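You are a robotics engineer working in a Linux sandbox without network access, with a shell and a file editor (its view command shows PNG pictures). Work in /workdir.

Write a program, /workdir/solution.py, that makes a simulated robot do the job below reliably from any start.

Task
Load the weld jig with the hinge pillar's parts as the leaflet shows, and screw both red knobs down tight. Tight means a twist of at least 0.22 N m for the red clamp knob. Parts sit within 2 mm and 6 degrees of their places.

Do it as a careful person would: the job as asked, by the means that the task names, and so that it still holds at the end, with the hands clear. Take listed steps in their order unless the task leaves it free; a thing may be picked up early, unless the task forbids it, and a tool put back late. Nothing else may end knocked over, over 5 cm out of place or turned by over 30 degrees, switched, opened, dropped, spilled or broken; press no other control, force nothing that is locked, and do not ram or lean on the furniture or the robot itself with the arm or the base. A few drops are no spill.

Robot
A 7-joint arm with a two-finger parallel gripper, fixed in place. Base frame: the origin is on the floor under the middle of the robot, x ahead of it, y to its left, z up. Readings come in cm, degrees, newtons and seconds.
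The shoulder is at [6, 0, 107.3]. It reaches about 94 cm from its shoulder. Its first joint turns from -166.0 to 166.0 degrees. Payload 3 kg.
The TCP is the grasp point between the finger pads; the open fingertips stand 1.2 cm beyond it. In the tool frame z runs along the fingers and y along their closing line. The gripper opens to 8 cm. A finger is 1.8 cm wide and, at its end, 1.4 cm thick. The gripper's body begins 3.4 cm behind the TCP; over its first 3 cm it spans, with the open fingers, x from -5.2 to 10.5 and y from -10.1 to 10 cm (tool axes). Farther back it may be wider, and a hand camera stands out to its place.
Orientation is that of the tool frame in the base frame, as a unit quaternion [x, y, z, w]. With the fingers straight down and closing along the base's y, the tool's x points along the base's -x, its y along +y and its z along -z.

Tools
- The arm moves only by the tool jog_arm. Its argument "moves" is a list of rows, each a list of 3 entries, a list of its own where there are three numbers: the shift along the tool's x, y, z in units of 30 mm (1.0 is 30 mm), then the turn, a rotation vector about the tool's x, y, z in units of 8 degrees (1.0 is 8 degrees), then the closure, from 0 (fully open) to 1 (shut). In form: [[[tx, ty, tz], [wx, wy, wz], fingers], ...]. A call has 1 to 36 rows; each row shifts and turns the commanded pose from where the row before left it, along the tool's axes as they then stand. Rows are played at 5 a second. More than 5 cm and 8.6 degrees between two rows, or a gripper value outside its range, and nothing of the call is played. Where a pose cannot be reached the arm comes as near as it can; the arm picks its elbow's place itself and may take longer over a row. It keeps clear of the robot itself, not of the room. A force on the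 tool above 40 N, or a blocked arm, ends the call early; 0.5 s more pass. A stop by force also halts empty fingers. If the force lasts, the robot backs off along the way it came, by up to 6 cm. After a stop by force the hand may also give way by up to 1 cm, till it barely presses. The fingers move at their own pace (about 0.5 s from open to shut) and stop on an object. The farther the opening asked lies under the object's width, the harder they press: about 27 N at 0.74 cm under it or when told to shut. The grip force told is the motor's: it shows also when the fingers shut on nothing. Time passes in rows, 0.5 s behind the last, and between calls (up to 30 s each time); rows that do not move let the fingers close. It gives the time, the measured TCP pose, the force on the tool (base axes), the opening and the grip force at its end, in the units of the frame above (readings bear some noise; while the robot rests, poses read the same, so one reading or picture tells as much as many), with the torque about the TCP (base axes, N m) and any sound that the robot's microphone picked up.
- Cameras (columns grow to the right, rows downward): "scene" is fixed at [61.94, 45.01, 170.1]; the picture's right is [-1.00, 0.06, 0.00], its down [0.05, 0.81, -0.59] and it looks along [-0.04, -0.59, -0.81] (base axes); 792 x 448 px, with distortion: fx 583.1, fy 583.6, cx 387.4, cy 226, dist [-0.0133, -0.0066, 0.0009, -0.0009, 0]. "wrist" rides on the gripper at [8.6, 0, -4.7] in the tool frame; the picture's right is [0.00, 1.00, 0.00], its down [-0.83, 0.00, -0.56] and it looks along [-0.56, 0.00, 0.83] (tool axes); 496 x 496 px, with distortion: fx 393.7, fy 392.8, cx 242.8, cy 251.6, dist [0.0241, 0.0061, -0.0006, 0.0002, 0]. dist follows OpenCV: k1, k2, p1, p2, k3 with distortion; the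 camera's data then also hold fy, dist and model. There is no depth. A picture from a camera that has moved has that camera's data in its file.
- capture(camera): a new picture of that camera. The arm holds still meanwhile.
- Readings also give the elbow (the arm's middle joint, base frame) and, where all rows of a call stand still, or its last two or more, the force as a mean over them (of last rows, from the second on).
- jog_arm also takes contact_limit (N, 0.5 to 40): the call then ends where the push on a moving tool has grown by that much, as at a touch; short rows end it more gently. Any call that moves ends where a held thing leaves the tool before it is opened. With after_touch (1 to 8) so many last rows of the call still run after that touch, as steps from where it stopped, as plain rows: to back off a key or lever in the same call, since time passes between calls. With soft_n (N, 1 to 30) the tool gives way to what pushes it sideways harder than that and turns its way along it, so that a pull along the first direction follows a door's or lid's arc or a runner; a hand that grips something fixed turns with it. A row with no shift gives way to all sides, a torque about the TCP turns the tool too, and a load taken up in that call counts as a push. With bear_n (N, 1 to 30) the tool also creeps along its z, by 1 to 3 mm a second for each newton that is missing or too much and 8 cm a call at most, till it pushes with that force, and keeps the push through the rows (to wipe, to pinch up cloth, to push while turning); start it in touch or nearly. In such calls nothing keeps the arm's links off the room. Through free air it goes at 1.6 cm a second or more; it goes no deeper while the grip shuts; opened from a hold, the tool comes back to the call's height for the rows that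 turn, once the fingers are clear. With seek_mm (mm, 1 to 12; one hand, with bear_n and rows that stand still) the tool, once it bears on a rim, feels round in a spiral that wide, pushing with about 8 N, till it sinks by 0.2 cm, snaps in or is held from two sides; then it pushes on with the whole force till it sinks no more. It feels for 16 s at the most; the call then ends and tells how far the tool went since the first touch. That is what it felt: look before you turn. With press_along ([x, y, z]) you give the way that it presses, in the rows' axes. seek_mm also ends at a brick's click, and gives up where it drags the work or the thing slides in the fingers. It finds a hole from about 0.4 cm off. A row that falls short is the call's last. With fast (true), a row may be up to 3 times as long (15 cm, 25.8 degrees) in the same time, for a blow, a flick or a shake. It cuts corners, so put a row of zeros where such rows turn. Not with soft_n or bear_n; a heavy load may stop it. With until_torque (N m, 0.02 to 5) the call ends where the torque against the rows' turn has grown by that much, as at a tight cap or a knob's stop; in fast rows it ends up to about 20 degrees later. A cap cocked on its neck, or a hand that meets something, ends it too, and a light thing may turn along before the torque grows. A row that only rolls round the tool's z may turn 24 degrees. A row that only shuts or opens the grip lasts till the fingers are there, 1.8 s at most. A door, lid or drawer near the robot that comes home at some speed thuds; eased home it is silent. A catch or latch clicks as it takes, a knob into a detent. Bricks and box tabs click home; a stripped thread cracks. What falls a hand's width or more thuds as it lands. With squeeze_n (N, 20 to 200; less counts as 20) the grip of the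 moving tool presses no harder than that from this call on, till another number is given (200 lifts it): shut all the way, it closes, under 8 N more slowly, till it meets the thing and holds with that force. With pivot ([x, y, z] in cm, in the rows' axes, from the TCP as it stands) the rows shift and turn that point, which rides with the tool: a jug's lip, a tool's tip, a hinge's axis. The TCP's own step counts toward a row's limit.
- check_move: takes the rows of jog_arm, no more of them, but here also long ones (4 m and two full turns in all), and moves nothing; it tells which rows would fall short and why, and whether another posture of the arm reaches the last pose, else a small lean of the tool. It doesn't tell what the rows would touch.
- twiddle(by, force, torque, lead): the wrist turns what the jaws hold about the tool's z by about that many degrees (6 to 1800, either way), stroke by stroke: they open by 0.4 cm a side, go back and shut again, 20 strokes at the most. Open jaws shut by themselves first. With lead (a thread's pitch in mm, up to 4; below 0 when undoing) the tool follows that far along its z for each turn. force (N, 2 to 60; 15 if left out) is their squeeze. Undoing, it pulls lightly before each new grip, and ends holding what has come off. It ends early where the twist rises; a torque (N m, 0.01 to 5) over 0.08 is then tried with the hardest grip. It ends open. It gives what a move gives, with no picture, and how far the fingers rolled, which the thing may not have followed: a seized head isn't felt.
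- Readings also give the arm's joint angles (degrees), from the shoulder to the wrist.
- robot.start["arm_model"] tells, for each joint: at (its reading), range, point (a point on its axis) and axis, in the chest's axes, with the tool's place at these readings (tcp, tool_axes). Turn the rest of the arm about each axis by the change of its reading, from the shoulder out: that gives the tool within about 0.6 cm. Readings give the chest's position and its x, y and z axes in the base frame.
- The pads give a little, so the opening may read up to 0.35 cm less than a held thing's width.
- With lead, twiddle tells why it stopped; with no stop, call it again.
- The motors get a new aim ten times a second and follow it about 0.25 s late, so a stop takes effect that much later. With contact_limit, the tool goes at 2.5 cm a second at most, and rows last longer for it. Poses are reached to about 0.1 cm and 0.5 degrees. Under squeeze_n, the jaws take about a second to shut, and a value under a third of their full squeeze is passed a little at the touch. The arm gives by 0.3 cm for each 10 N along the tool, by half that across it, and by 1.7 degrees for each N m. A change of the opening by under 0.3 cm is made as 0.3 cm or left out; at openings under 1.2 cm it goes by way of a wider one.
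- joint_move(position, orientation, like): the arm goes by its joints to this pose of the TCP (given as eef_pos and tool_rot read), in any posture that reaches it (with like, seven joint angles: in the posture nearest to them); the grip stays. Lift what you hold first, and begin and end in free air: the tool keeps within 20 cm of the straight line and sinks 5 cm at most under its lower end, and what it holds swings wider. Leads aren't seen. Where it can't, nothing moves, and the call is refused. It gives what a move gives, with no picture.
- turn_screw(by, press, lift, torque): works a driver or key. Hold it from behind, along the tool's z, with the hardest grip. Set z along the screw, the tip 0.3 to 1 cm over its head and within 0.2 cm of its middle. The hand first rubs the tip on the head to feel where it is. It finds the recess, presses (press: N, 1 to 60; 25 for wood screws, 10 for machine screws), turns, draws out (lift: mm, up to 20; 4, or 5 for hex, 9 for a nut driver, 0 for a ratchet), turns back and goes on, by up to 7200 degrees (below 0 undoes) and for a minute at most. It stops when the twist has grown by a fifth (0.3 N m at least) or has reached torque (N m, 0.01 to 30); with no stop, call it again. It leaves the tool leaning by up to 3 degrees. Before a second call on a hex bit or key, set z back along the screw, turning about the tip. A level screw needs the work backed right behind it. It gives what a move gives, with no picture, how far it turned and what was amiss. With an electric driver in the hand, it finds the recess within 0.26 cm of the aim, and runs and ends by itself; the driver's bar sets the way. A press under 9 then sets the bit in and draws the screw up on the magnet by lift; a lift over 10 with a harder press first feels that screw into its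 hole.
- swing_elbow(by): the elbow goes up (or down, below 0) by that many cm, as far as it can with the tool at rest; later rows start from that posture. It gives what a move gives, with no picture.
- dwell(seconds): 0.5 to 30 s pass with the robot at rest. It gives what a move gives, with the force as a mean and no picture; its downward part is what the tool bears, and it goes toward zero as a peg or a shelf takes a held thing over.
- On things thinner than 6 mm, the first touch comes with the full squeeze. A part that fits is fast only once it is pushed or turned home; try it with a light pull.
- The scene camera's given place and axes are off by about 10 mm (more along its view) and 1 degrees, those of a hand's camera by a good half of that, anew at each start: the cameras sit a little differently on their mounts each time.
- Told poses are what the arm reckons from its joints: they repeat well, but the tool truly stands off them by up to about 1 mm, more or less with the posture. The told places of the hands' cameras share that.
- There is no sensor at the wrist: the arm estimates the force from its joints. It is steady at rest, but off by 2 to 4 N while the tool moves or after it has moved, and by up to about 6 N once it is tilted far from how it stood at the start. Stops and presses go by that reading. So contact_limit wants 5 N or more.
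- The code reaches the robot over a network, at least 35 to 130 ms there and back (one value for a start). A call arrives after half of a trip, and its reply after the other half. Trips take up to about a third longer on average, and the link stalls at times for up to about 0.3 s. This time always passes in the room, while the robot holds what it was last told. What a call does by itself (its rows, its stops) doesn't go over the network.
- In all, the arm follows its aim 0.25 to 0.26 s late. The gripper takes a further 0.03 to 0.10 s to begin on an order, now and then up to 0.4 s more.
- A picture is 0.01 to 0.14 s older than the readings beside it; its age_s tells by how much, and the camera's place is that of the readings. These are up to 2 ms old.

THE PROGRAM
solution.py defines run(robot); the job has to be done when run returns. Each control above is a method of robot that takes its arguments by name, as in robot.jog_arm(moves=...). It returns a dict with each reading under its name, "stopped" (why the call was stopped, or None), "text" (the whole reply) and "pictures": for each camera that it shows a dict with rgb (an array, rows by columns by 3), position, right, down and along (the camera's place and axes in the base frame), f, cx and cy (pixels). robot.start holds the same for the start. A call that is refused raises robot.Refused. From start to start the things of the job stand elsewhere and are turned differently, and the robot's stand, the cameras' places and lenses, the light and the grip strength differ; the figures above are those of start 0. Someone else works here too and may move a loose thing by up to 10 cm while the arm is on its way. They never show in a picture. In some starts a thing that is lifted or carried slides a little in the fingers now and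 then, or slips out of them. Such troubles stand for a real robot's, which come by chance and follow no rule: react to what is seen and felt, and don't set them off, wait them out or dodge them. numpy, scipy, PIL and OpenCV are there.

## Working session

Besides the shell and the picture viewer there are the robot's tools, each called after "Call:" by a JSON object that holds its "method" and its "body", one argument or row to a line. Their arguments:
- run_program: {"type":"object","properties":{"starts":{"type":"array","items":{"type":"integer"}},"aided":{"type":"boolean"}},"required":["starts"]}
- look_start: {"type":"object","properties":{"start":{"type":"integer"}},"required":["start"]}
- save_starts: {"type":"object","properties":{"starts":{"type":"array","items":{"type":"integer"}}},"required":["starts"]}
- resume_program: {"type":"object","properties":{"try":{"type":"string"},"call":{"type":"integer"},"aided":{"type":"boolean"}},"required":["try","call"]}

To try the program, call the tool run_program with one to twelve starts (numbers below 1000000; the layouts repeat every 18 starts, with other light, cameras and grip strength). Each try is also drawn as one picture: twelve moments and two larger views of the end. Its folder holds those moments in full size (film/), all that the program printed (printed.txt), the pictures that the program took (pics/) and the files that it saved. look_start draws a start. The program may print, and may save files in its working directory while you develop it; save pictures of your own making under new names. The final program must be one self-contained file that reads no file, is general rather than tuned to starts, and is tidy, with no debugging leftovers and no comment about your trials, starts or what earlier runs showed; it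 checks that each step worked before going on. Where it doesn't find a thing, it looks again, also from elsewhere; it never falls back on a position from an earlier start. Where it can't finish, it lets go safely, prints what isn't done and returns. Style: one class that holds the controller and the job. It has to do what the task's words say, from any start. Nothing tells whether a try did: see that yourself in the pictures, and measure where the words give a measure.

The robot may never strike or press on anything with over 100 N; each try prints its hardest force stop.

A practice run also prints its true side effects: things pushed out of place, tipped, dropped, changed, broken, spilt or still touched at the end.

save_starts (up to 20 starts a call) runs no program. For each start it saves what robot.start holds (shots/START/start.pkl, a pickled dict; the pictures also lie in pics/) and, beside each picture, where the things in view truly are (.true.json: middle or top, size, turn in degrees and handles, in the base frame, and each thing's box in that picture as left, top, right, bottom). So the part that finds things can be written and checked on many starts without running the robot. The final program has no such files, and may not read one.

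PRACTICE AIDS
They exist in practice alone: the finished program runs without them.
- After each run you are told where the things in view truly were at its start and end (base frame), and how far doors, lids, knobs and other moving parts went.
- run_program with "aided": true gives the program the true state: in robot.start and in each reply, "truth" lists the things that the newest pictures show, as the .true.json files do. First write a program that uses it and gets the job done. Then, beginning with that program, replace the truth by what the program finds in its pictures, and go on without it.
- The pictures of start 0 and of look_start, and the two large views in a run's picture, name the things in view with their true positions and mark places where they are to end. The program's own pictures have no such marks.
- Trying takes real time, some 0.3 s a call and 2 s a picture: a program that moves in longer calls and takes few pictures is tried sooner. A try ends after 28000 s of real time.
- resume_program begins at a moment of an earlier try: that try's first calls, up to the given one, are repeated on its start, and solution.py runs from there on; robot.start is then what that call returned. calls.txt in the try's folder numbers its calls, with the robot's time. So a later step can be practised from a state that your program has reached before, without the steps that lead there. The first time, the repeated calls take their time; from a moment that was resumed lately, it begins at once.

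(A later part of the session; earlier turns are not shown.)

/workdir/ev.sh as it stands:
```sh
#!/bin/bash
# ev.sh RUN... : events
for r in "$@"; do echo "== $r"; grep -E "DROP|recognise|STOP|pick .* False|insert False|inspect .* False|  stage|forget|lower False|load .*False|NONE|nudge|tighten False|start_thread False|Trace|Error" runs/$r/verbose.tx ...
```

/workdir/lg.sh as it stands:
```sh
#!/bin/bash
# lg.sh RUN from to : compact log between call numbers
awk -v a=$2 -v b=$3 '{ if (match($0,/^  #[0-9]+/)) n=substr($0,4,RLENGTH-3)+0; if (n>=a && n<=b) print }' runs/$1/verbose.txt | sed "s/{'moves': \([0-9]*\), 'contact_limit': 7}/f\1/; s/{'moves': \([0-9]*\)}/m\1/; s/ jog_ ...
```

Call:
{"method": "run_program", "body": {
  "starts": [108,111,112,113,116,117],
  "aided": true
}}

```text
start 108: the program ran to its end; ended at 1063 s after 468 calls; force stops 0; side effects: none; picture: runs/019_start108/film.png
truly, at the start (base frame, cm): long pillar channel middle [77.4, -5.3, 75.5], turned -45.0 degrees; black hinge plate middle [28.2, -42.1, 75.1], turned -29.0 degrees; brown bulkhead middle [91.8, 7.3, 75.3], turned -161.0 degrees; crush tube middle [42.7, -15.2, 76.1], turned 147.0 degrees; yellow clamp bridge middle [72.6, -28.9, 75.3], turned -64.0 degrees; black hinge plate middle [22.5, -60.0, 75.1], turned -51.0 degrees; brown bulkhead middle [83.9, 4.7, 75.3], turned -140.0 degrees; crush tube middle [36.6, -30.7, 76.1], turned -134.0 degrees; yellow clamp bridge middle [37.8, -50.5, 75.3], turned -161.0 degrees; round weld nut middle [39.2, -22.3, 74.6], turned 42.0 degrees; round weld nut middle [55.4, -4.8, 74.6], turned -27.0 degrees; round weld nut middle [54.8, -11.8, 74.6], turned -133.0 degrees; round weld nut middle [64.7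, -5.3, 74.6], turned -152.0 degrees; short closing plate middle [15.0, -48.6, 75.3], turned 51.0 degrees; black saddle bracket middle [31.4, -54.6, 74.8], turned -131.0 degrees; red clamp knob middle [27.1, -31.4, 75.2], turned -173.0 degrees
truly, at the end (base frame, cm): long pillar channel middle [57.6, -26.6, 77.7], turned 45.0 degrees; black hinge plate middle [65.3, -18.8, 77.5], turned 45.0 degrees; yellow clamp bridge middle [61.7, -22.4, 80.6], turned -135.0 degrees; black hinge plate middle [50.0, -34.1, 77.5], turned -135.0 degrees; yellow clamp bridge middle [53.5, -30.6, 80.6], turned -135.0 degrees; round weld nut middle [51.3, -35.1, 77.3], turned 12.0 degrees; round weld nut middle [49.0, -32.9, 77.3], turned -57.0 degrees; round weld nut middle [64.0, -17.9, 77.3], turned -179.0 degrees; round weld nut middle [66.3, -20.1, 77.3], turned 148.0 degrees; short closing plate middle [57.7, -26.5, 80.4], turned -135.0 degrees; black saddle bracket middle [57.6, -26.5, 80.1], turned 44.0 degrees; red clamp knob middle [53.5, -30.6, 83.1], turned -179.0 degrees; red clamp knob middle [61.7, -22.4, 83.1], turned -50.0 degrees; leaflet middle [78.3, -49.1, 87.3], turned -134.0 degrees
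The jig is loaded and both knobs are tight.
end 468 calls 114 pics 54 s cpu

start 111: the program ran to its end; ended at 840 s after 440 calls; force stops 0; side effects: none; picture: runs/019_start111/film.png
truly, at the start (base frame, cm): long pillar channel middle [26.7, 59.2, 75.5], turned 51.0 degrees; black hinge plate middle [79.2, -3.9, 75.1], turned 6.0 degrees; brown bulkhead middle [19.6, 70.9, 75.3], turned 0.0 degrees; crush tube middle [50.0, 17.0, 76.1], turned 164.0 degrees; yellow clamp bridge middle [58.0, 54.9, 75.3], turned -110.0 degrees; black hinge plate middle [76.5, 28.8, 75.1], turned -30.0 degrees; brown bulkhead middle [10.4, 63.7, 75.3], turned -121.0 degrees; crush tube middle [40.8, 31.4, 76.1], turned 0.0 degrees; yellow clamp bridge middle [86.9, 31.9, 75.3], turned -133.0 degrees; round weld nut middle [37.8, 75.2, 74.6], turned 109.0 degrees; round weld nut middle [69.6, 40.8, 74.6], turned -146.0 degrees; round weld nut middle [41.8, 60.3, 74.6], turned 172.0 degrees; round weld nut middle [66.1, 43.0, 74.6], turned -129.0 degrees; short closing plate middle [69.4, 15.8, 75.3], turned 55.0 degrees; black saddle bracket middle [82.4, 8.3, 74.8], turned -116.0 degrees; red clamp knob middle [57.0, 8.7, 75.2], turned -163.0 degrees
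truly, at the end (base frame, cm): long pillar channel middle [51.3, 40.0, 77.7], turned 135.0 degrees; black hinge plate middle [58.9, 32.2, 77.5], turned -45.0 degrees; yellow clamp bridge middle [47.1, 44.1, 80.6], turned -45.0 degrees; black hinge plate middle [43.6, 47.7, 77.5], turned 135.0 degrees; crush tube middle [55.3, 35.9, 78.4], turned -53.0 degrees; yellow clamp bridge middle [86.9, 31.9, 75.3], turned -133.0 degrees; round weld nut middle [59.9, 33.6, 77.3], turned -132.0 degrees; round weld nut middle [57.6, 31.3, 77.3], turned -99.0 degrees; short closing plate middle [51.3, 39.9, 80.4], turned 135.0 degrees; black saddle bracket middle [51.3, 39.9, 80.1], turned -45.0 degrees; red clamp knob middle [57.0, 8.7, 75.2], turned -163.0 degrees; red clamp knob middle [88.6, 21.8, 75.2], turned 87.0 degrees
load bridge False #439 [77.7s]
Not done: not fitted: bridge, knob.
end 440 calls 130 pics 135 s cpu

start 112: the program ran to its end; ended at 945 s after 395 calls; force stops 0; side effects: none; picture: runs/019_start112/film.png
truly, at the start (base frame, cm): long pillar channel middle [61.2, 50.0, 75.5], turned 6.0 degrees; black hinge plate middle [55.7, -29.4, 75.1], turned -74.0 degrees; brown bulkhead middle [48.2, 68.6, 75.3], turned -28.0 degrees; crush tube middle [66.6, 37.3, 76.1], turned 4.0 degrees; yellow clamp bridge middle [66.0, 26.0, 75.3], turned 0.0 degrees; black hinge plate middle [44.3, -27.5, 75.1], turned -147.0 degrees; brown bulkhead middle [58.0, 65.9, 75.3], turned 131.0 degrees; crush tube middle [46.3, 26.9, 76.1], turned -129.0 degrees; yellow clamp bridge middle [58.7, -16.7, 75.3], turned 173.0 degrees; round weld nut middle [38.1, 2.4, 74.6], turned -35.0 degrees; round weld nut middle [65.4, 16.6, 74.6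], turned 76.0 degrees; round weld nut middle [41.8, 27.4, 74.6], turned -97.0 degrees; round weld nut middle [52.5, 39.8, 74.6], turned 111.0 degrees; short closing plate middle [39.7, -10.0, 75.3], turned -79.0 degrees; black saddle bracket middle [67.9, -20.7, 74.8], turned 12.0 degrees; red clamp knob middle [75.1, -18.2, 75.2], turned 42.0 degrees
truly, at the end (base frame, cm): long pillar channel middle [54.5, 17.0, 77.7], turned 90.0 degrees; black hinge plate middle [54.5, 27.8, 77.5], turned 90.0 degrees; yellow clamp bridge middle [54.5, 22.8, 80.6], turned -90.0 degrees; black hinge plate middle [54.6, 6.1, 77.5], turned -90.0 degrees; crush tube middle [54.5, 11.2, 78.4], turned -83.0 degrees; yellow clamp bridge middle [54.5, 11.2, 80.6], turned -90.0 degrees; round weld nut middle [56.1, 27.6, 77.3], turned -125.0 degrees; round weld nut middle [52.9, 27.6, 77.3], turned 46.0 degrees; round weld nut middle [56.1, 6.4, 77.3], turned -142.0 degrees; round weld nut middle [52.9, 6.4, 77.3], turned 111.0 degrees; short closing plate middle [54.5, 17.0, 80.4], turned 90.0 degrees; black saddle bracket middle [54.5, 17.0, 80.1], turned 90.0 degrees; red clamp knob middle [54.5, 22.8, 83.1], turned -67.0 degrees; red clamp knob middle [54.5, 11.2, 83.1], turned 40.0 degrees; leaflet middle [80.4, 9.6, 87.3], turned -95.0 degrees
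The jig is loaded and both knobs are tight.
end 395 calls 96 pics 33 s cpu

start 113: the program ran to its end; ended at 892 s after 394 calls; force stops 0; side effects: none; picture: runs/019_start113/film.png
truly, at the start (base frame, cm): long pillar channel middle [16.7, 66.9, 75.5], turned 48.0 degrees; black hinge plate middle [66.6, 6.7, 75.1], turned -43.0 degrees; brown bulkhead middle [-5.0, 70.0, 75.3], turned 27.0 degrees; crush tube middle [18.2, 47.8, 76.1], turned 102.0 degrees; yellow clamp bridge middle [40.5, 60.3, 75.3], turned 48.0 degrees; black hinge plate middle [69.1, 19.2, 75.1], turned -35.0 degrees; brown bulkhead middle [9.1, 81.5, 75.3], turned -100.0 degrees; crush tube middle [61.8, 27.3, 76.1], turned -126.0 degrees; yellow clamp bridge middle [62.4, 34.5, 75.3], turned 138.0 degrees; round weld nut middle [7.4, 49.6, 74.6], turned 16.0 degrees; round weld nut middle [29.4, 38.4, 74.6], turned 144.0 degrees; round weld nut middle [23.8, 39.8, 74.6], turned -143.0 degrees; round weld nut middle [37.4, 30.9, 74.6], turned 150.0 degrees; short closing plate middle [50.0, 20.2, 75.3], turned -9.0 degrees; black saddle bracket middle [84.8, 34.1, 74.8], turned -154.0 degrees; red clamp knob middle [67.8, 28.3, 75.2], turned 86.0 degrees
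truly, at the end (base frame, cm): long pillar channel middle [37.1, 47.0, 77.7], turned 135.0 degrees; black hinge plate middle [29.4, 54.8, 77.5], turned 135.0 degrees; yellow clamp bridge middle [33.0, 51.1, 80.6], turned -45.0 degrees; black hinge plate middle [44.8, 39.3, 77.5], turned -45.0 degrees; crush tube middle [41.2, 42.9, 78.4], turned -51.0 degrees; yellow clamp bridge middle [41.2, 42.9, 80.6], turned 135.0 degrees; round weld nut middle [30.7, 55.7, 77.3], turned -14.0 degrees; round weld nut middle [43.5, 38.4, 77.3], turned 143.0 degrees; round weld nut middle [28.5, 53.4, 77.3], turned 155.0 degrees; round weld nut middle [45.7, 40.6, 77.3], turned 135.0 degrees; short closing plate middle [37.1, 47.0, 80.4], turned 135.0 degrees; black saddle bracket middle [37.1, 47.0, 80.1], turned -45.0 degrees; red clamp knob middle [33.0, 51.1, 83.1], turned 92.0 degrees; red clamp knob middle [41.2, 42.9, 83.1], turned 145.0 degrees; leaflet middle [55.2, 73.0, 87.3], turned -41.0 degrees
The jig is loaded and both knobs are tight.
end 394 calls 97 pics 32 s cpu

start 116: the program ran to its end; ended at 990 s after 415 calls; force stops 0; side effects: none; picture: runs/019_start116/film.png
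truly, at the start (base frame, cm): long pillar channel middle [8.9, 69.3, 75.5], turned 47.0 degrees; black hinge plate middle [57.8, 9.5, 75.1], turned -90.0 degrees; brown bulkhead middle [7.1, 85.1, 75.3], turned -115.0 degrees; crush tube middle [25.7, 31.8, 76.1], turned 137.0 degrees; yellow clamp bridge middle [39.5, 55.3, 75.3], turned -85.0 degrees; black hinge plate middle [44.4, 10.0, 75.1], turned -38.0 degrees; brown bulkhead middle [2.0, 78.5, 75.3], turned -172.0 degrees; crush tube middle [42.2, 32.9, 76.1], turned 24.0 degrees; yellow clamp bridge middle [61.8, 22.2, 75.3], turned 128.0 degrees; round weld nut middle [27.6, 67.9, 74.6], turned -126.0 degrees; round weld nut middle [14.7, 46.0, 74.6], turned 77.0 degrees; round weld nut middle [26.8, 26.9, 74.6], turned 109.0 degrees; round weld nut middle [34.9, 66.9, 74.6], turned -157.0 degrees; short closing plate middle [47.7, 25.1, 75.3], turned 45.0 degrees; black saddle bracket middle [49.2, 48.6, 74.8], turned 22.0 degrees; red clamp knob middle [65.1, 32.3, 75.2], turned 36.0 degrees
truly, at the end (base frame, cm): long pillar channel middle [30.0, 47.0, 77.7], turned 135.0 degrees; black hinge plate middle [22.4, 54.7, 77.5], turned 135.0 degrees; yellow clamp bridge middle [34.1, 42.9, 80.6], turned -45.0 degrees; black hinge plate middle [37.7, 39.3, 77.5], turned -45.0 degrees; crush tube middle [25.9, 51.2, 78.4], turned 91.0 degrees; yellow clamp bridge middle [26.0, 51.1, 80.6], turned 135.0 degrees; round weld nut middle [23.7, 55.6, 77.3], turned -111.0 degrees; round weld nut middle [21.4, 53.4, 77.3], turned 173.0 degrees; short closing plate middle [30.1, 47.0, 80.4], turned 135.0 degrees; black saddle bracket middle [30.1, 47.0, 80.1], turned 134.0 degrees; red clamp knob middle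 [34.2, 42.9, 83.1], turned 47.0 degrees; red clamp knob middle [26.0, 51.1, 83.1], turned -139.0 degrees; leaflet middle [53.9, 70.2, 87.3], turned -54.0 degrees
The jig is loaded and both knobs are tight.
end 415 calls 105 pics 52 s cpu

start 117: the program ran to its end; ended at 929 s after 415 calls; force stops 0; side effects: none; picture: runs/019_start117/film.png
truly, at the start (base frame, cm): long pillar channel middle [24.2, 71.2, 75.5], turned 54.0 degrees; black hinge plate middle [60.7, 8.3, 75.1], turned -153.0 degrees; brown bulkhead middle [10.7, 83.0, 75.3], turned 42.0 degrees; crush tube middle [26.8, 33.5, 76.1], turned 76.0 degrees; yellow clamp bridge middle [37.5, 65.9, 75.3], turned -6.0 degrees; black hinge plate middle [67.4, 20.5, 75.1], turned -41.0 degrees; brown bulkhead middle [7.5, 58.4, 75.3], turned 61.0 degrees; crush tube middle [41.5, 58.9, 76.1], turned -50.0 degrees; yellow clamp bridge middle [65.5, 36.4, 75.3], turned -177.0 degrees; round weld nut middle [16.0, 50.2, 74.6], turned 68.0 degrees; round weld nut middle [24.9, 42.5, 74.6], turned -40.0 degrees; round weld nut middle [56.2, 49.7, 74.6], turned -169.0 degrees; round weld nut middle [19.2, 39.9, 74.6], turned -32.0 degrees; short closing plate middle [50.0, 16.9, 75.3], turned -118.0 degrees; black saddle bracket middle [76.1, 8.1, 74.8], turned 53.0 degrees; red clamp knob middle [79.9, 32.1, 75.2], turned 133.0 degrees
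truly, at the end (base frame, cm): long pillar channel middle [40.7, 43.5, 77.7], turned 135.0 degrees; black hinge plate middle [33.0, 51.2, 77.5], turned 135.0 degrees; yellow clamp bridge middle [36.6, 47.6, 80.6], turned -45.0 degrees; black hinge plate middle [48.3, 35.8, 77.5], turned -45.0 degrees; yellow clamp bridge middle [44.8, 39.4, 80.6], turned 135.0 degrees; round weld nut middle [32.0, 49.9, 77.3], turned 23.0 degrees; round weld nut middle [47.0, 34.9, 77.3], turned -30.0 degrees; round weld nut middle [49.3, 37.1, 77.3], turned 176.0 degrees; round weld nut middle [34.3, 52.1, 77.3], turned -46.0 degrees; short closing plate middle [40.7, 43.5, 80.4], turned -45.0 degrees; black saddle bracket middle [40.7, 43.5, 80.1], turned 135.0 degrees; red clamp knob middle [36.6, 47.6, 83.1], turned 115.0 degrees; red clamp knob middle [44.8, 39.4, 83.1], turned -5.0 degrees; leaflet middle [69.4, 57.8, 87.3], turned -48.0 degrees
The jig is loaded and both knobs are tight.
end 415 calls 104 pics 44 s cpu
```

```bash
cd /workdir; ./ev.sh 019_start108 019_start111 019_start112 019_start113 019_start116 019_start117 | cut -c1-140; grep -h "survey" runs/019*/verbose.txt | grep -v look | sed "s/[(')]//g; s/hinge plate/hp/g; s/bulkhead/bh/g; s/closing plate/cp/; s/, 0\./ /g" | cut -c1-250
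```

```text
== 019_start108
 plan bulkhead r 86.2 NONE
 forget bulkhead #191 at [92. 7.4 73.9]
 pick bulkhead False #191
 stage bulkhead #191
 rec bulkhead #199 0.34 J [-48. 0.3 1.3] tilt 0 side 83 te [ 0.08 -0.11 0.09] yaw 0.0 tilt 0
 plan bulkhead r 86.2 NONE
 forget bulkhead #216 at [92. 7.4 73.9]
 pick bulkhead False #216
 stage bulkhead #216
 rec bulkhead #224 0.31 J [-48. 0.2 1.4] tilt 0 side 117 te [ 0.13 -0.03 -0.01] yaw 0.2 tilt 0
 plan bulkhead r 86.1 NONE
 stage bulkhead #243
== 019_start111
 forget hinge plate #51 at [76.3 29.1 73.9]
 pick hinge plate False #51
 rec hinge plate #59 0.32 J [25.7 10. 1.1] tilt 0 side -159 te [ 0. -0.18 0.1 ] yaw -0.2 tilt 0
 forget hinge plate #85 at [79. -3.8 73.9]
 pick hinge plate False #85
 rec hinge plate #93 0.35 J [ 50.7 -11.2 1.1] tilt 0 side -111 te [ 0. -0.15 0.1 ] yaw -0.6 tilt 0
 STOP #203 row 6: the held thing left the tool
 forget bulkhead #206 at [10.4 63.9 76.9]
 pick bulkhead False #206
 rec bulkhead #213 0.35 J [-46.5 -12.5 1.3] tilt 0 side -6 te [ 0.02 -0.11 0.1 ] yaw 0.0 tilt 0
 forget tube #258 at [40.8 31.5 73.9]
 pick tube False #258
 rec tube #265 0.36 J [ -1.4 -13.5 2.1] tilt 0 side 175 te [ 0.04 -0.12 0.1 ] yaw -56.7 tilt 0
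 plan bridge r 86.9 NONE
 plan bridge r 86.9 NONE
 nudge bridge NONE
 forget bridge #368 at [86.8 32. 73.9]
 stage bridge #368
 rec bridge #377 0.39 J [30.9 19.5 1.3] tilt 0 side 17 te [ 0.04 -0.11 0.1 ] yaw 0.3 tilt 0
 plan bridge r 87.0 NONE
 plan bridge r 87.0 NONE
 nudge bridge NONE
 forget bridge #379 at [86.9 32. 73.9]
 stage bridge #379
 rec bridge #387 0.39 J [30.9 19.5 1.3] tilt 0 side -168 te [ 0.03 -0.09 0.1 ] yaw 0.3 tilt 0
 plan bridge r 87.0 NONE
 plan bridge r 87.0 NONE
 nudge bridge NONE
 forget bridge #389 at [86.9 32. 73.9]
 stage bridge #389
 rec bridge #397 0.40 J [30.9 19.5 1.3] tilt 0 side -160 te [ 0.02 -0.11 0.1 ] yaw 0.3 tilt 0
 plan bridge r 87.0 NONE
 plan bridge r 87.0 NONE
 nudge bridge NONE
 forget bridge #399 at [86.9 32. 73.9]
 stage bridge #399
 rec bridge #407 0.39 J [30.9 19.5 1.3] tilt 0 side 18 te [ 0.03 -0.1 0.1 ] yaw 0.3 tilt 0
 plan bridge r 87.0 NONE
 plan bridge r 87.0 NONE
 nudge bridge NONE
 forget bridge #409 at [86.9 32. 73.9]
 stage bridge #409
 rec bridge #417 0.38 J [30.9 19.5 1.3] tilt 0 side -164 te [ 0.05 -0.11 0.1 ] yaw 0.3 tilt 0
 plan bridge r 86.9 NONE
 plan bridge r 86.9 NONE
 nudge bridge NONE
 forget bridge #419 at [86.8 32. 73.9]
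 stage bridge #419
 rec bridge #427 0.38 J [30.9 19.5 1.3] tilt 0 side 35 te [ 0.05 -0.11 0.1 ] yaw 0.3 tilt 0
 plan bridge r 87.0 NONE
 plan bridge r 87.0 NONE
 nudge bridge NONE
 forget bridge #429 at [86.9 32. 73.9]
 stage bridge #429
 rec bridge #437 0.38 J [30.9 19.5 1.3] tilt 0 side -169 te [ 0.01 -0.1 0.1 ] yaw 0.3 tilt 0
 plan bridge r 87.0 NONE
 plan bridge r 87.0 NONE
 nudge bridge NONE
 forget bridge #439 at [86.9 32. 73.9]
 stage bridge #439
load bridge False #439
== 019_start112
== 019_start113
== 019_start116
 plan bulkhead r 85.3 NONE
 forget bulkhead #176 at [ 7.2 85.3 74. ]
 pick bulkhead False #176
 stage bulkhead #176
 rec bulkhead #184 0.04 J [-38.5 5.8 1.3] tilt 88 side 1 te [ 2.67 -1.48 0.03] yaw 32.6 tilt 0
 rec bulkhead #191 0.51 J [-35.7 6.7 1.3] tilt 0 side -164 te [ 0.06 -0.09 -0.01] yaw -0.1 tilt 0
== 019_start117
 forget nut #159 at [24.8 42.5 74.1]
 pick nut False #159
 rec nut #166 0.59 J [ -3.6 -10.3 0.6] tilt 0 side 79 te [-0.01 0.02 -0.08] yaw -41.2 tilt 0
 rec nut #172 0.49 J [ -3.6 -10.3 0.6] tilt 0 side -149 te [ 0.01 0.02 -0.08] yaw -53.1 tilt 0
  survey [channel 92, cp 92, hp 74, hp 67, saddle 75, bridge 75, bridge 84, bh 67, bh 7, knob 87, knob 89, nut 54, nut 81, nut 8, nut 82, nut 8, tube 79, tube 84] [4.7s]
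  survey [channel 92, cp 9, hp 69, hp 57, saddle 71, bridge 82, bridge 74, bh 59, bh 68, knob 81, knob 86, nut 82, nut 72, nut 8, nut 77, tube 8, tube 8] [5.4s]
  survey [channel 94, cp 89, hp 75, hp 77, saddle 89, bridge 82, bridge 79, bh 76, bh 71, knob 9, knob 79, nut 73, nut 8, nut 79, nut 82, tube 73, tube 73] [5.2s]
  survey [channel 92, cp 88, hp 76, hp 68, saddle 78, bridge 83, bridge 75, bh 76, bh 68, knob 8, knob 75, nut 78, nut 75, nut 74, nut 78, tube 79, tube 7] [5.3s]
  survey [channel 93, cp 9, hp 75, hp 77, saddle 74, bridge 8, bridge 79, bh 69, bh 66, knob 9, knob 88, nut 76, nut 84, nut 73, nut 77, tube 76, tube 83] [6.7s]
  survey [channel 9, cp 83, hp 76, hp 59, saddle 63, bridge 65, bridge 73, bh 62, bh 67, knob 65, knob 79, nut 73, nut 74, nut 74, nut 78, tube 67, tube 7] [5.7s]
```

```bash
cd /workdir && ./lg.sh 019_start108 173 243 150 | grep -v "travel True\|^ #[0-9]* look\|felt True" | sed "s/ F\[[^]]*\]//" | head -70; grep -E "^  #(17[5-9]|18[0-9]) " runs/019_start108/verbose.txt | sed 's/.*q\[/q[/' | cut -c1-150
```

```text
 #173 m2 [49.18, -32.89, 85.15] gap 2.3 0.1 
 nut 0.81 moved [ 0.12 -0.04 -0.07 -0.39 -1.15 0.02] J [ 10.55 -1.49 2.58 0.57 1.17 -74.98] te [-0.04 -0.06 0.19] yaw -27.0 tilt 0
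 inspect nut True #174
 load nut True #174
 plan bulkhead r 86.2 NONE
 #175 m16 [69.7, 0.28, 103.48] gap 2.3 0.2 
 plan bulkhead r 86.2 cost 3.94 w 6.8 tcp [ 1.7 -0. 2.35] pick [195. 7. -21.] put [270. 22. 0.] tilt 0->0
 #177 m1 [69.7, 0.27, 103.48] gap 7.96 0.0 
 #178 m13 [88.87, 6.31, 83.88] gap 7.96 0.0 
 bulkhead 0.85 moved [ 0.16 0.08 0. -0. 0. -0.26] J [-48.32 0.43 -0. 0. -0. -25.9 ] te [-0.09 -0.08 0.09] yaw -0.1 tilt 0
 #180 m3 [90.54, 6.81, 80.25] gap 7.96 0.1 
 #181 f8 [90.52, 6.92, 77.03] gap 7.96 0.0 
 #182 f4 [90.52, 6.9, 76.26] gap 7.96 0.0 
 #183 m1 [90.52, 6.87, 76.27] gap 6.75 44.3 
 #184 {'moves': 6, 'contact_limit': 16} [90.56, 6.84, 79.2] gap 6.75 44.3 
 bulkhead 0.13 moved [ 0.14 0.04 0.07 -0.3 0.4 -0.11] J [-48.29 0.39 2.83 -0.38 -0.37 -25.45] te [-0.05 -0.08 0.26] yaw -0.6 tilt 0
 bulkhead 0.13 moved [ 0.16 0.04 0.12 -0.18 0.18 -0.17] J [-48.29 0.39 2.77 -0.2 -0.18 -25.43] te [-0.04 -0.08 0.32] yaw -0.6 tilt 0
 check_hold False #185 bulkhead
 #186 m5 [90.56, 6.84, 79.19] gap 6.75 43.9 
 #187 f5 [90.54, 6.81, 77.1] gap 6.75 43.8 
 #188 f4 [90.49, 6.79, 76.29] gap 6.75 43.6 
 #189 m1 [90.49, 6.78, 76.28] gap 7.53 0.1 
 #190 m5 [90.47, 6.8, 79.23] gap 7.53 0.1 
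 #191 m2 [89.74, 6.52, 83.12] gap 7.53 0.0 
 forget bulkhead #191 at [92. 7.4 73.9]
 pick bulkhead False #191
 stage bulkhead #191
 #192 m1 [89.76, 6.53, 83.15] gap 8.0 0.0 
 #193 m29 [87.71, 8.44, 93.08] gap 8.0 0.1 
 #195 m36 [84.96, 10.52, 92.01] gap 8.0 0.2 
 #196 m1 [84.95, 10.51, 92.01] gap 8.0 0.1 
 #198 m15 [85.59, 2.84, 91.99] gap 8.0 0.0 
 recognise bulkhead #199 0.34 J [-48. 0.3 1.3] tilt 0 side 83 te [ 0.08 -0.11 0.09] yaw 0.0 tilt 0
 plan bulkhead r 86.2 NONE
 #200 m9 [69.74, -0.05, 103.45] gap 8.0 0.1 
 plan bulkhead r 86.2 cost 4.08 w 6.8 tcp [1.5 0. 2.35] pick [194. 7. -21.] put [270. 22. 0.] tilt 0->0
 #202 m1 [69.75, -0.06, 103.44] gap 8.0 0.0 
 #203 m13 [89.06, 6.34, 83.86] gap 8.0 0.2 
 bulkhead 0.88 moved [ 0.13 0.03 0. -0. 0. -0.05] J [-48.26 0.43 -0. 0. -0. -26.05] te [-0.04 -0.14 0.09] yaw 0.1 tilt 0
 #205 m3 [90.6, 6.89, 80.33] gap 8.0 0.0 
 #206 f8 [90.67, 6.88, 76.93] gap 8.0 0.1 
 #207 f3 [90.65, 6.86, 76.24] gap 8.0 0.0 
 #208 m1 [90.64, 6.86, 76.21] gap 6.75 43.5 
 #209 {'moves': 6, 'contact_limit': 16} [90.63, 6.89, 79.17] gap 6.75 44.4 
 bulkhead 0.00 moved [ 0. 0. 0. -0. -0. 0.] J [-48.26 0.43 2.98 0.13 0.05 -26.03] te [-0.04 -0.03 0.11] yaw 0.0 tilt 0
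 bulkhead 0.12 moved [ 0.24 0.05 0.34 -0.54 0.11 0.01] J [-48.2 0.35 2.58 -0.39 0.05 -25.83] te [ 0.05 -0.04 0.51] yaw -0.2 tilt 0
 check_hold False #210 bulkhead
 #211 m5 [90.66, 6.89, 79.26] gap 6.75 43.8 
 #212 f5 [90.65, 6.84, 77.08] gap 6.75 43.9 
 #213 f4 [90.63, 6.88, 76.23] gap 6.75 43.7 
 #214 m1 [90.63, 6.87, 76.23] gap 7.53 0.1 
 #215 m5 [90.66, 6.89, 79.27] gap 7.53 0.1 
 #216 m2 [89.94, 6.64, 83.02] gap 7.53 0.1 
 forget bulkhead #216 at [92. 7.4 73.9]
 pick bulkhead False #216
 stage bulkhead #216
 #217 m1 [89.9, 6.65, 83.05] gap 8.0 0.0 
 #218 m29 [87.73, 8.48, 93.29] gap 8.0 0.1 
 #220 m36 [84.91, 10.57, 91.92] gap 8.0 0.1 
 #221 m1 [84.9, 10.54, 91.92] gap 8.0 0.1 
 #223 m15 [85.57, 2.86, 91.88] gap 8.0 0.1 
 recognise bulkhead #224 0.31 J [-48. 0.2 1.4] tilt 0 side 117 te [ 0.13 -0.03 -0.01] yaw 0.2 tilt 0
 plan bulkhead r 86.1 NONE
 #225 m12 [69.64, 0.32, 103.49] gap 8.0 0.0 
 plan bulkhead r 86.1 cost 3.96 w 6.8 tcp [ 1.5 -0. 2.5] pick [194. 7. -21.] put [270. 22. 0.] tilt 0->0
 #227 m1 [69.64, 0.33, 103.49] gap 8.0 0.1 
 #228 m13 [88.98, 6.39, 84.19] gap 8.0 0.1 
 bulkhead 0.93 moved [ 0.05 -0. -0. 0. -0. 0.23] J [-48.16 0.34 0.1 -0.34 -0.09 -25.96] te [ 0.08 -0.03 -0.01] yaw -0.0 tilt 0
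 #230 m3 [90.53, 6.86, 80.49] gap 8.0 0.1 
 #231 f8 [90.52, 6.79, 77.28] gap 8.0 0.0 
q[-6, 36, 9, 70, -4, 99, 3]  
  #176 look ['look_at', 'free_spot']
q[-6, 36, 9, 70, -4, 99, 2]  
q[-5, 61, 13, 66, -6, 32, -15]  
  #179 look ['pick', 'g']
q[-3, 70, 12, 54, -6, 35, -16]  
q[-2, 75, 12, 50, -6, 34, -15]  
q[-2, 76, 12, 49, -6, 34, -16]  
q[-2, 76, 12, 48, -6, 34, -16]  
q[-3, 72, 12, 53, -6, 35, -16]  
  #185 look ['measure_hold', 'check_hold']
q[-3, 72, 12, 53, -6, 35, -16]  
q[-2, 75, 11, 51, -6, 34, -15]  
q[-2, 76, 11, 50, -6, 33, -16]  
q[-2, 76, 12, 50, -6, 33, -16]  
```

```bash
cd /workdir && wc -l src/*.py && cat src/a_head.py
```

```text
  251 src/a_head.py
  272 src/b_motion.py
  218 src/c_vision.py
  372 src/d_find.py
  178 src/e_plan.py
  282 src/f_job.py
 1573 total
"""Loads the hinge pillar's parts into the weld jig and screws both clamp knobs tight.

The wrist camera is calibrated on the jig, and every part is found by fitting the edges
of its model to the pictures: on the bench, in the fingers and on its seat.
Lengths are in cm and angles in degrees; a pose is a 4 x 4 matrix in the base frame.
"""
from itertools import combinations, product
from types import SimpleNamespace

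import cv2
import numpy as np
from numpy.linalg import inv, norm
from scipy.spatial.transform import Rotation

UP = np.array([0.0, 0.0, 1.0])


def frame(position=(0, 0, 0), turn=(0, 0, 0)):
    """Pose, or stack of poses, from positions and rotation vectors."""
    position, turn = np.broadcast_arrays(np.asarray(position, float), np.asarray(turn, float))
    pose = np.zeros(position.shape[:-1] + (4, 4))
    matrices = Rotation.from_rotvec(turn.reshape(-1, 3).copy(), degrees=True).as_matrix()
    pose[..., :3, :3] = matrices.reshape(position.shape + (3,))
    pose[..., :3, 3] = position
    pose[..., 3, 3] = 1
    return pose


def spin(angle):
    """Turn, or stack of turns, about z."""
    return frame(turn=np.multiply.outer(angle, UP))


def raised(pose, height):
    return frame(np.multiply.outer(height, UP)) @ pose


def carry(pose, points):
    """Points given in a pose's frame, seen from its parent frame."""
    return points @ np.swapaxes(pose[..., :3, :3], -1, -2) + pose[..., None, :3, 3]


def turn_of(pose):
    return Rotation.from_matrix(pose[..., :3, :3]).as_rotvec(degrees=True)


def unit(vectors):
    return vectors / (norm(vectors, axis=-1, keepdims=True) + 1e-12)


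def dot(first, second):
    return np.sum(first * second, axis=-1)


def angle_between(first, second):
    return np.degrees(np.arccos(np.clip(dot(first, second), -1, 1)))


def bearing(vectors):
    return np.degrees(np.arctan2(vectors[..., 1], vectors[..., 0]))


def steps(limit, step):
    """Multiples of step from -limit to limit."""
    count = int(limit / step + 1e-6)
    return np.arange(-count, count + 1) * step


def grid(*axes):
    return np.stack(np.meshgrid(*axes, indexing="ij"), -1).reshape(-1, len(axes)).astype(float)


def circle(x, y, radius, z, count):
    angle = np.arange(count) * 2 * np.pi / count
    return np.c_[x + radius * np.cos(angle), y + radius * np.sin(angle), np.full(count, z)]


def paired(*boxes):
    """The boxes and their mirror images across y = 0."""
    return [*boxes, *((x0, x1, -y1, -y0, z0, z1) for x0, x1, y0, y1, z0, z1 in boxes)]


def hat(length, crown, brim, height, sheet, flipped=False):
    """Boxes of a sheet bent to a hat section that runs along x."""
    top, foot = (height - sheet, height), (0, sheet)
    if flipped:
        top, foot = foot, top
    return [(-length, length, -crown, crown, *top),
            *paired((-length, length, crown - sheet, crown, 0, height),
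                    (-length, length, crown - sheet, brim, *foot))]


def tipped(tilt, side):
    """Attitude of a part that is tipped from upright toward a side of its own."""
    return frame(turn=np.multiply.outer(tilt, (0, 1, 0))) @ spin(-np.asarray(side))


def solid(boxes=(), rods=(), rings=(), marks=(), spacing=0.35, mesh=0.4, colour=None, folds=1):
    """Model made of boxes (x0, x1, y0, y1, z0, z1), upright rods (x, y, r, z0, z1), visible circles (x, y, r, z)
    and patches of print or small detail (x0, x1, y0, y1, z), the same after each of so many folds of a turn about z.
    It holds points on its surface and in its body, and points with tangents on its sharp edges and other lines."""
    boxes, rods = np.reshape(boxes, (-1, 3, 2)).astype(float), np.reshape(rods, (-1, 5))
    edges, creases, surface, body, corners = [], [], [], [], []
    for box in boxes:
        for axis, (low, high) in enumerate(box):
            count = int(np.ceil((high - low) / spacing))
            lines = list(box)
            lines[axis] = low + (high - low) * (np.arange(count) + 0.5) / count
            points = grid(*lines)
            surface.append(points)
            if high - low > 0.45:
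                inside = np.abs(points[:, None] - boxes.mean(2)) < np.ptp(boxes, axis=2) / 2 + 0.01
                sharp = inside.all(2).sum(1) == 1
                line = np.c_[points, np.tile(np.eye(3)[axis], (len(points), 1))]
                edges.append(line[sharp])
                creases.append(line[~sharp])
        surface.append(grid(*(np.arange(low + 0.3, high, mesh) if high - low > 0.5 else [high]
                              for low, high in box[:2]), box[2, 1:]))
        body.append(grid(*(low + (high - low) * np.array([0.15, 0.5, 0.85] if high - low > 2.5 else [0.5])
                           for low, high in box)))
        corners.append(grid(*box))
    for x, y, radius, low, high in rods:
        surface += [circle(x, y, radius, z, int(8 + 10 * radius)) for z in np.append(np.arange(high, low, -0.5), low)]
        body.append(circle(x, y, 0.78 * radius, high, 8))
        corners.append(np.vstack([circle(x, y, radius, z, 16) for z in (low, high)]))
    for x, y, radius, z in rings:
        points = circle(x, y, radius, z, int(np.clip(45 * radius, 10, 48)))
        edges.append(np.c_[points, unit(np.cross(UP, points - (x, y, z)))])
        surface.append(circle(x, y, radius, z, 8))
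    for (x0, x1, y0, y1, z), tangent in product(marks, circle(0, 0, 1, 0, 8)[:4]):
        creases.append(grid(np.arange(x0, x1 + 0.1, 0.3), np.arange(y0, y1 + 0.1, 0.3), [z], *tangent[:, None]))
    hull = np.vstack(corners)
    bounds = np.c_[hull.min(0), hull.max(0)]
    volumes = np.r_[np.ptp(boxes, axis=2).prod(1), np.pi * rods[:, 2] ** 2 * (rods[:, 4] - rods[:, 3])]
    return SimpleNamespace(boxes=boxes, rods=rods, edges=np.vstack(edges), lines=np.vstack(edges + creases),
                           surface=np.vstack(surface), body=np.vstack(body), corners=corners, hull=hull,
                           bounds=bounds, middle=bounds.mean(1), radius=norm(hull - bounds.mean(1), axis=1).max(),
                           balance=np.average([piece.mean(0) for piece in corners], 0, volumes),
                           colour=colour, folds=folds, twins=spin(np.arange(folds) * 360 / folds))


# The jig's frame lies on the bench under its middle, x along it and y away from the robot.
BLOCKS = [(0, 2.6), (-5.8, 1.2), (5.8, 1.2), (-10.6, 1.8), (10.6, 1.8)]
BOLTS = list(product((-16.3, 16.3), (-5.65, 5.65)))
STUDS = [(-5.8, 0), (5.8, 0)]
MIDDLE_PINS = [(-1.6, 0), (1.6, 0)]
OUTER_PINS = list(product((-10.6, 10.6), (-1.6, 1.6)))

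MODELS = {
    "jig": solid(
        boxes=[(-17.46, 17.46, -6.95, 6.95, 0, 0.98), *((x - half, x + half, -3, 3, 0.98, 2.2) for x, half in BLOCKS)],
        rods=[(*at, 0.4, 2.2, top) for places, top in ((STUDS, 8.78), (MIDDLE_PINS, 3.2), (OUTER_PINS, 3.8))
              for at in places],
        rings=[(*at, radius, top) for places, radius, top in
               ((STUDS, 0.3, 8.88), (MIDDLE_PINS, 0.18, 3.6), (OUTER_PINS, 0.18, 4.2)) for at in places],
        marks=[(-5.5, 5.5, -6.8, -5.6, 0.99), *((x - 0.75, x + 0.75, y - 0.75, y + 0.75, 1.2) for x, y in BOLTS)],
        mesh=1.2),
    "leaflet": solid(boxes=[(-21, 21, 0, 0.05, 0, 29.7)], spacing=0.6, mesh=1.2),
    "channel": solid(
        boxes=hat(14.5, 3.75, 5.2, 2.95, 0.15, flipped=True),
        rings=[(*at, 0.47, z) for at in STUDS + MIDDLE_PINS + OUTER_PINS for z in (0, 0.15)],
        mesh=1.2, colour="grey", folds=2),
    "hinge plate": solid(
        boxes=[(-2.6, 3.1, -3.1, 3.1, 0, 0.3), (2.8, 3.1, -3.1, 3.1, 0, 2.2)],
        rings=[(0, y, 0.47, z) for y in (-1.6, 1.6) for z in (0, 0.3)],
        colour="grey", folds=1),
    "nut": solid(
        rods=[(0, 0, 0.79, 0.18, 1.25), (0, 0, 1.09, 0, 0.18)],
        rings=[(0, 0, 0.79, 1.25), (0, 0, 0.43, 1.25), (0, 0, 1.09, 0.18), (0, 0, 1.09, 0), (0, 0, 0.43, 0)],
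        colour="yellow", folds=24),
    "bulkhead": solid(
        boxes=[(-1.2, 1.5, -3.4, 3.4, 0, 0.2), (1.3, 1.5, -3.4, 3.4, 0, 2.6)],
        rings=[(0, 0, 0.47, z) for z in (0, 0.2)],
        colour="brown", folds=1),
    "tube": solid(
        rods=[(0, 0, 0.89, 0, 4.2)],
        rings=[(0, 0, radius, z) for radius in (0.885, 0.55) for z in (0, 4.2)],
        colour="grey", folds=24),
    "closing plate": solid(
        boxes=hat(7.8, 2.08, 5.2, 1.55, 0.15), rods=[(0, 0, 0.4, 1.55, 2.2)],
        rings=[(*at, 0.47, z) for at in STUDS for z in (1.4, 1.55)] + [(0, 0, 0.18, 2.55)],
        mesh=0.8, colour="grey", folds=2),
    "saddle": solid(
        boxes=hat(1.7, 2.35, 4.2, 1.6, 0.18), rings=[(0, 0, 0.47, z) for z in (1.42, 1.6)],
        colour="grey", folds=2),
    "bridge": solid(
        boxes=[(-1.1, 1.1, -5, 5, 1.5, 2.6), *paired((-1.1, 1.1, 2.3, 5, 0, 1.5))],
        rings=[(0, 0, 0.55, 2.6), (0, 0, 0.55, 1.5)],
        colour="yellow", folds=2),
    "knob": solid(
        rods=[(0, 0, 1.69, 1.13, 2.19), (0, 0, 1.5, 2.19, 2.4), (0, 0, 0.85, 0, 1.13)],
        rings=[(0, 0, 1.69, 1.13), (0, 0, 1.69, 2.19), (0, 0, 1.5, 2.4), (0, 0, 0.85, 0)],
        colour="red", folds=24),
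}

# The leaflet's steps in their order: each kind of part with its seats (x, y, z, turn) on the jig.
SEATS = {
    "channel": [(0, 0, 2.2, 0)],
    "hinge plate": [(10.6, 0, 2.35, 0), (-10.6, 0, 2.35, 180)],
    "nut": [(*at, 2.65, 0) for at in OUTER_PINS],
    "bulkhead": [(1.6, 0, 2.35, 0), (-1.6, 0, 2.35, 180)],
    "tube": [(*at, 2.35, 0) for at in STUDS],
    "closing plate": [(0, 0, 5.15, 0)],
    "saddle": [(0, 0, 5.3, 0)],
    "bridge": [(*at, 5.3, 0) for at in STUDS],
    "knob": [(*at, 7.9, 0) for at in STUDS],
}

# Height over its seat at which a part meets the tips of its pins.
ENTRY = {"channel": 6.7, "hinge plate": 1.85, "nut": 1.55, "bulkhead": 1.25, "tube": 6.55,
         "closing plate": 2.35, "saddle": 1.4, "bridge": 2.1, "knob": 1.0}

# Twists in N m to ask of a knob, call by call; the lower ones serve a grip that slips at the higher.
KNOB_TORQUES = [0.32] * 4 + [0.28, 0.25]

# Faces to grip: the axis to close along, their middle, half length and half height, and the opening on them.
# The first pair serves to fit a part, the others to take it up after a fall.
# The channel is too wide for the fingers, so they are spread inside it.
GRIPS = {
    "channel": [("y", (0, 0, 2.25), 0.6, 0.7, 4.6)],
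    "hinge plate": [("x", (2.95, 0, 1.3), 3.1, 0.9, 0.3), ("y", (2.7, 0, 1.1), 0.4, 1.1, 6.2),
                    ("y", (0.25, 0, 0.15), 2.85, 0.15, 6.2), ("z", (0, 0, 0.15), 2.6, 3.1, 0.3)],
    "nut": [("y", (0, 0, 0.72), 0.25, 0.5, 1.6), ("y", (0, 0, 0.11), 0.25, 0.11, 2.2),
            ("z", (0, 0, 0.625), 0.7, 0.7, 1.25)],
    "bulkhead": [("x", (1.4, 0, 1.45), 3.4, 1.15, 0.2), ("y", (1.3, 0, 1.3), 0.2, 1.3, 6.8),
                 ("y", (0.15, 0, 0.2), 1.35, 0.2, 6.8), ("z", (0.05, 0, 0.1), 1.25, 3.4, 0.2)],
    "tube": [("y", (0, 0, 2.1), 0.25, 2.1, 1.8), ("z", (0, 0, 2.1), 0.7, 0.7, 4.2)],
    "closing plate": [("y", (0, 0, 0.85), 4, 0.6, 4.16)],
    "saddle": [("y", (0, 0, 0.9), 1.7, 0.6, 4.7), ("x", (0, 2.26, 0.8), 0.5, 0.8, 3.4)],
    "bridge": [("x", (0, 0, 2.05), 5, 0.55, 2.2), ("z", (0, 3.65, 1.3), 1.1, 1.35, 2.6),
               ("y", (0, 3.65, 0.75), 1.1, 0.75, 2.7)],
    "knob": [("y", (0, 0, 1.65), 0.25, 0.55, 3.4), ("z", (0, 0, 1.2), 0.7, 0.7, 2.4)],
}

# Other ways in which a part rests on the bench: its tilt, the side it is tipped to, and the moves that right it.
RESTS = {
    "hinge plate": [(90, 0, 1), (90, 90, 1), (90, -90, 1), (161, 180, 2)],
    "nut": [(106, 0, 1), (180, 0, 2)],
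    "bulkhead": [(90, 0, 1), (90, 90, 1), (90, -90, 1), (136, 180, 2)],
    "tube": [(90, 0, 1)],
    "saddle": [(90, 0, 1), (180, 0, 2)],
    "bridge": [(90, 90, 1), (90, 0, 2), (180, 0, 2)],
    "knob": [(53, 0, 1), (90, 0, 1), (180, 0, 2)],
}

# The hand's half at y > 0 as boxes in the tool frame; a finger's y counts from its pad.
FINGER = np.reshape([(-0.9, 0.9, 0, 1.35, -0.55, 1.2), (-0.95, 0.95, 0, 1.7, -1.05, -0.55),
                     (-1.0, 1.0, 0, 2.0, -1.4, -1.05), (-1.05, 1.05, 0, 2.65, -3.4, -1.4)], (-1, 3, 2))
PALM = np.reshape([(-2.05, 2.05, -1, 10.1, -5.2, -3.4), (-2.7, 2.7, -1, 10.3, -10, -5.2),
                   (-5.25, -2, -1, 1.6, -7.6, -4.1), (7.2, 11.4, -1, 1.4, -7.7, -3.8),
                   (2, 9, -1, 1.4, -10, -5.8), (-6, 6, -1, 6, -32, -9.5)], (-1, 3, 2))
```

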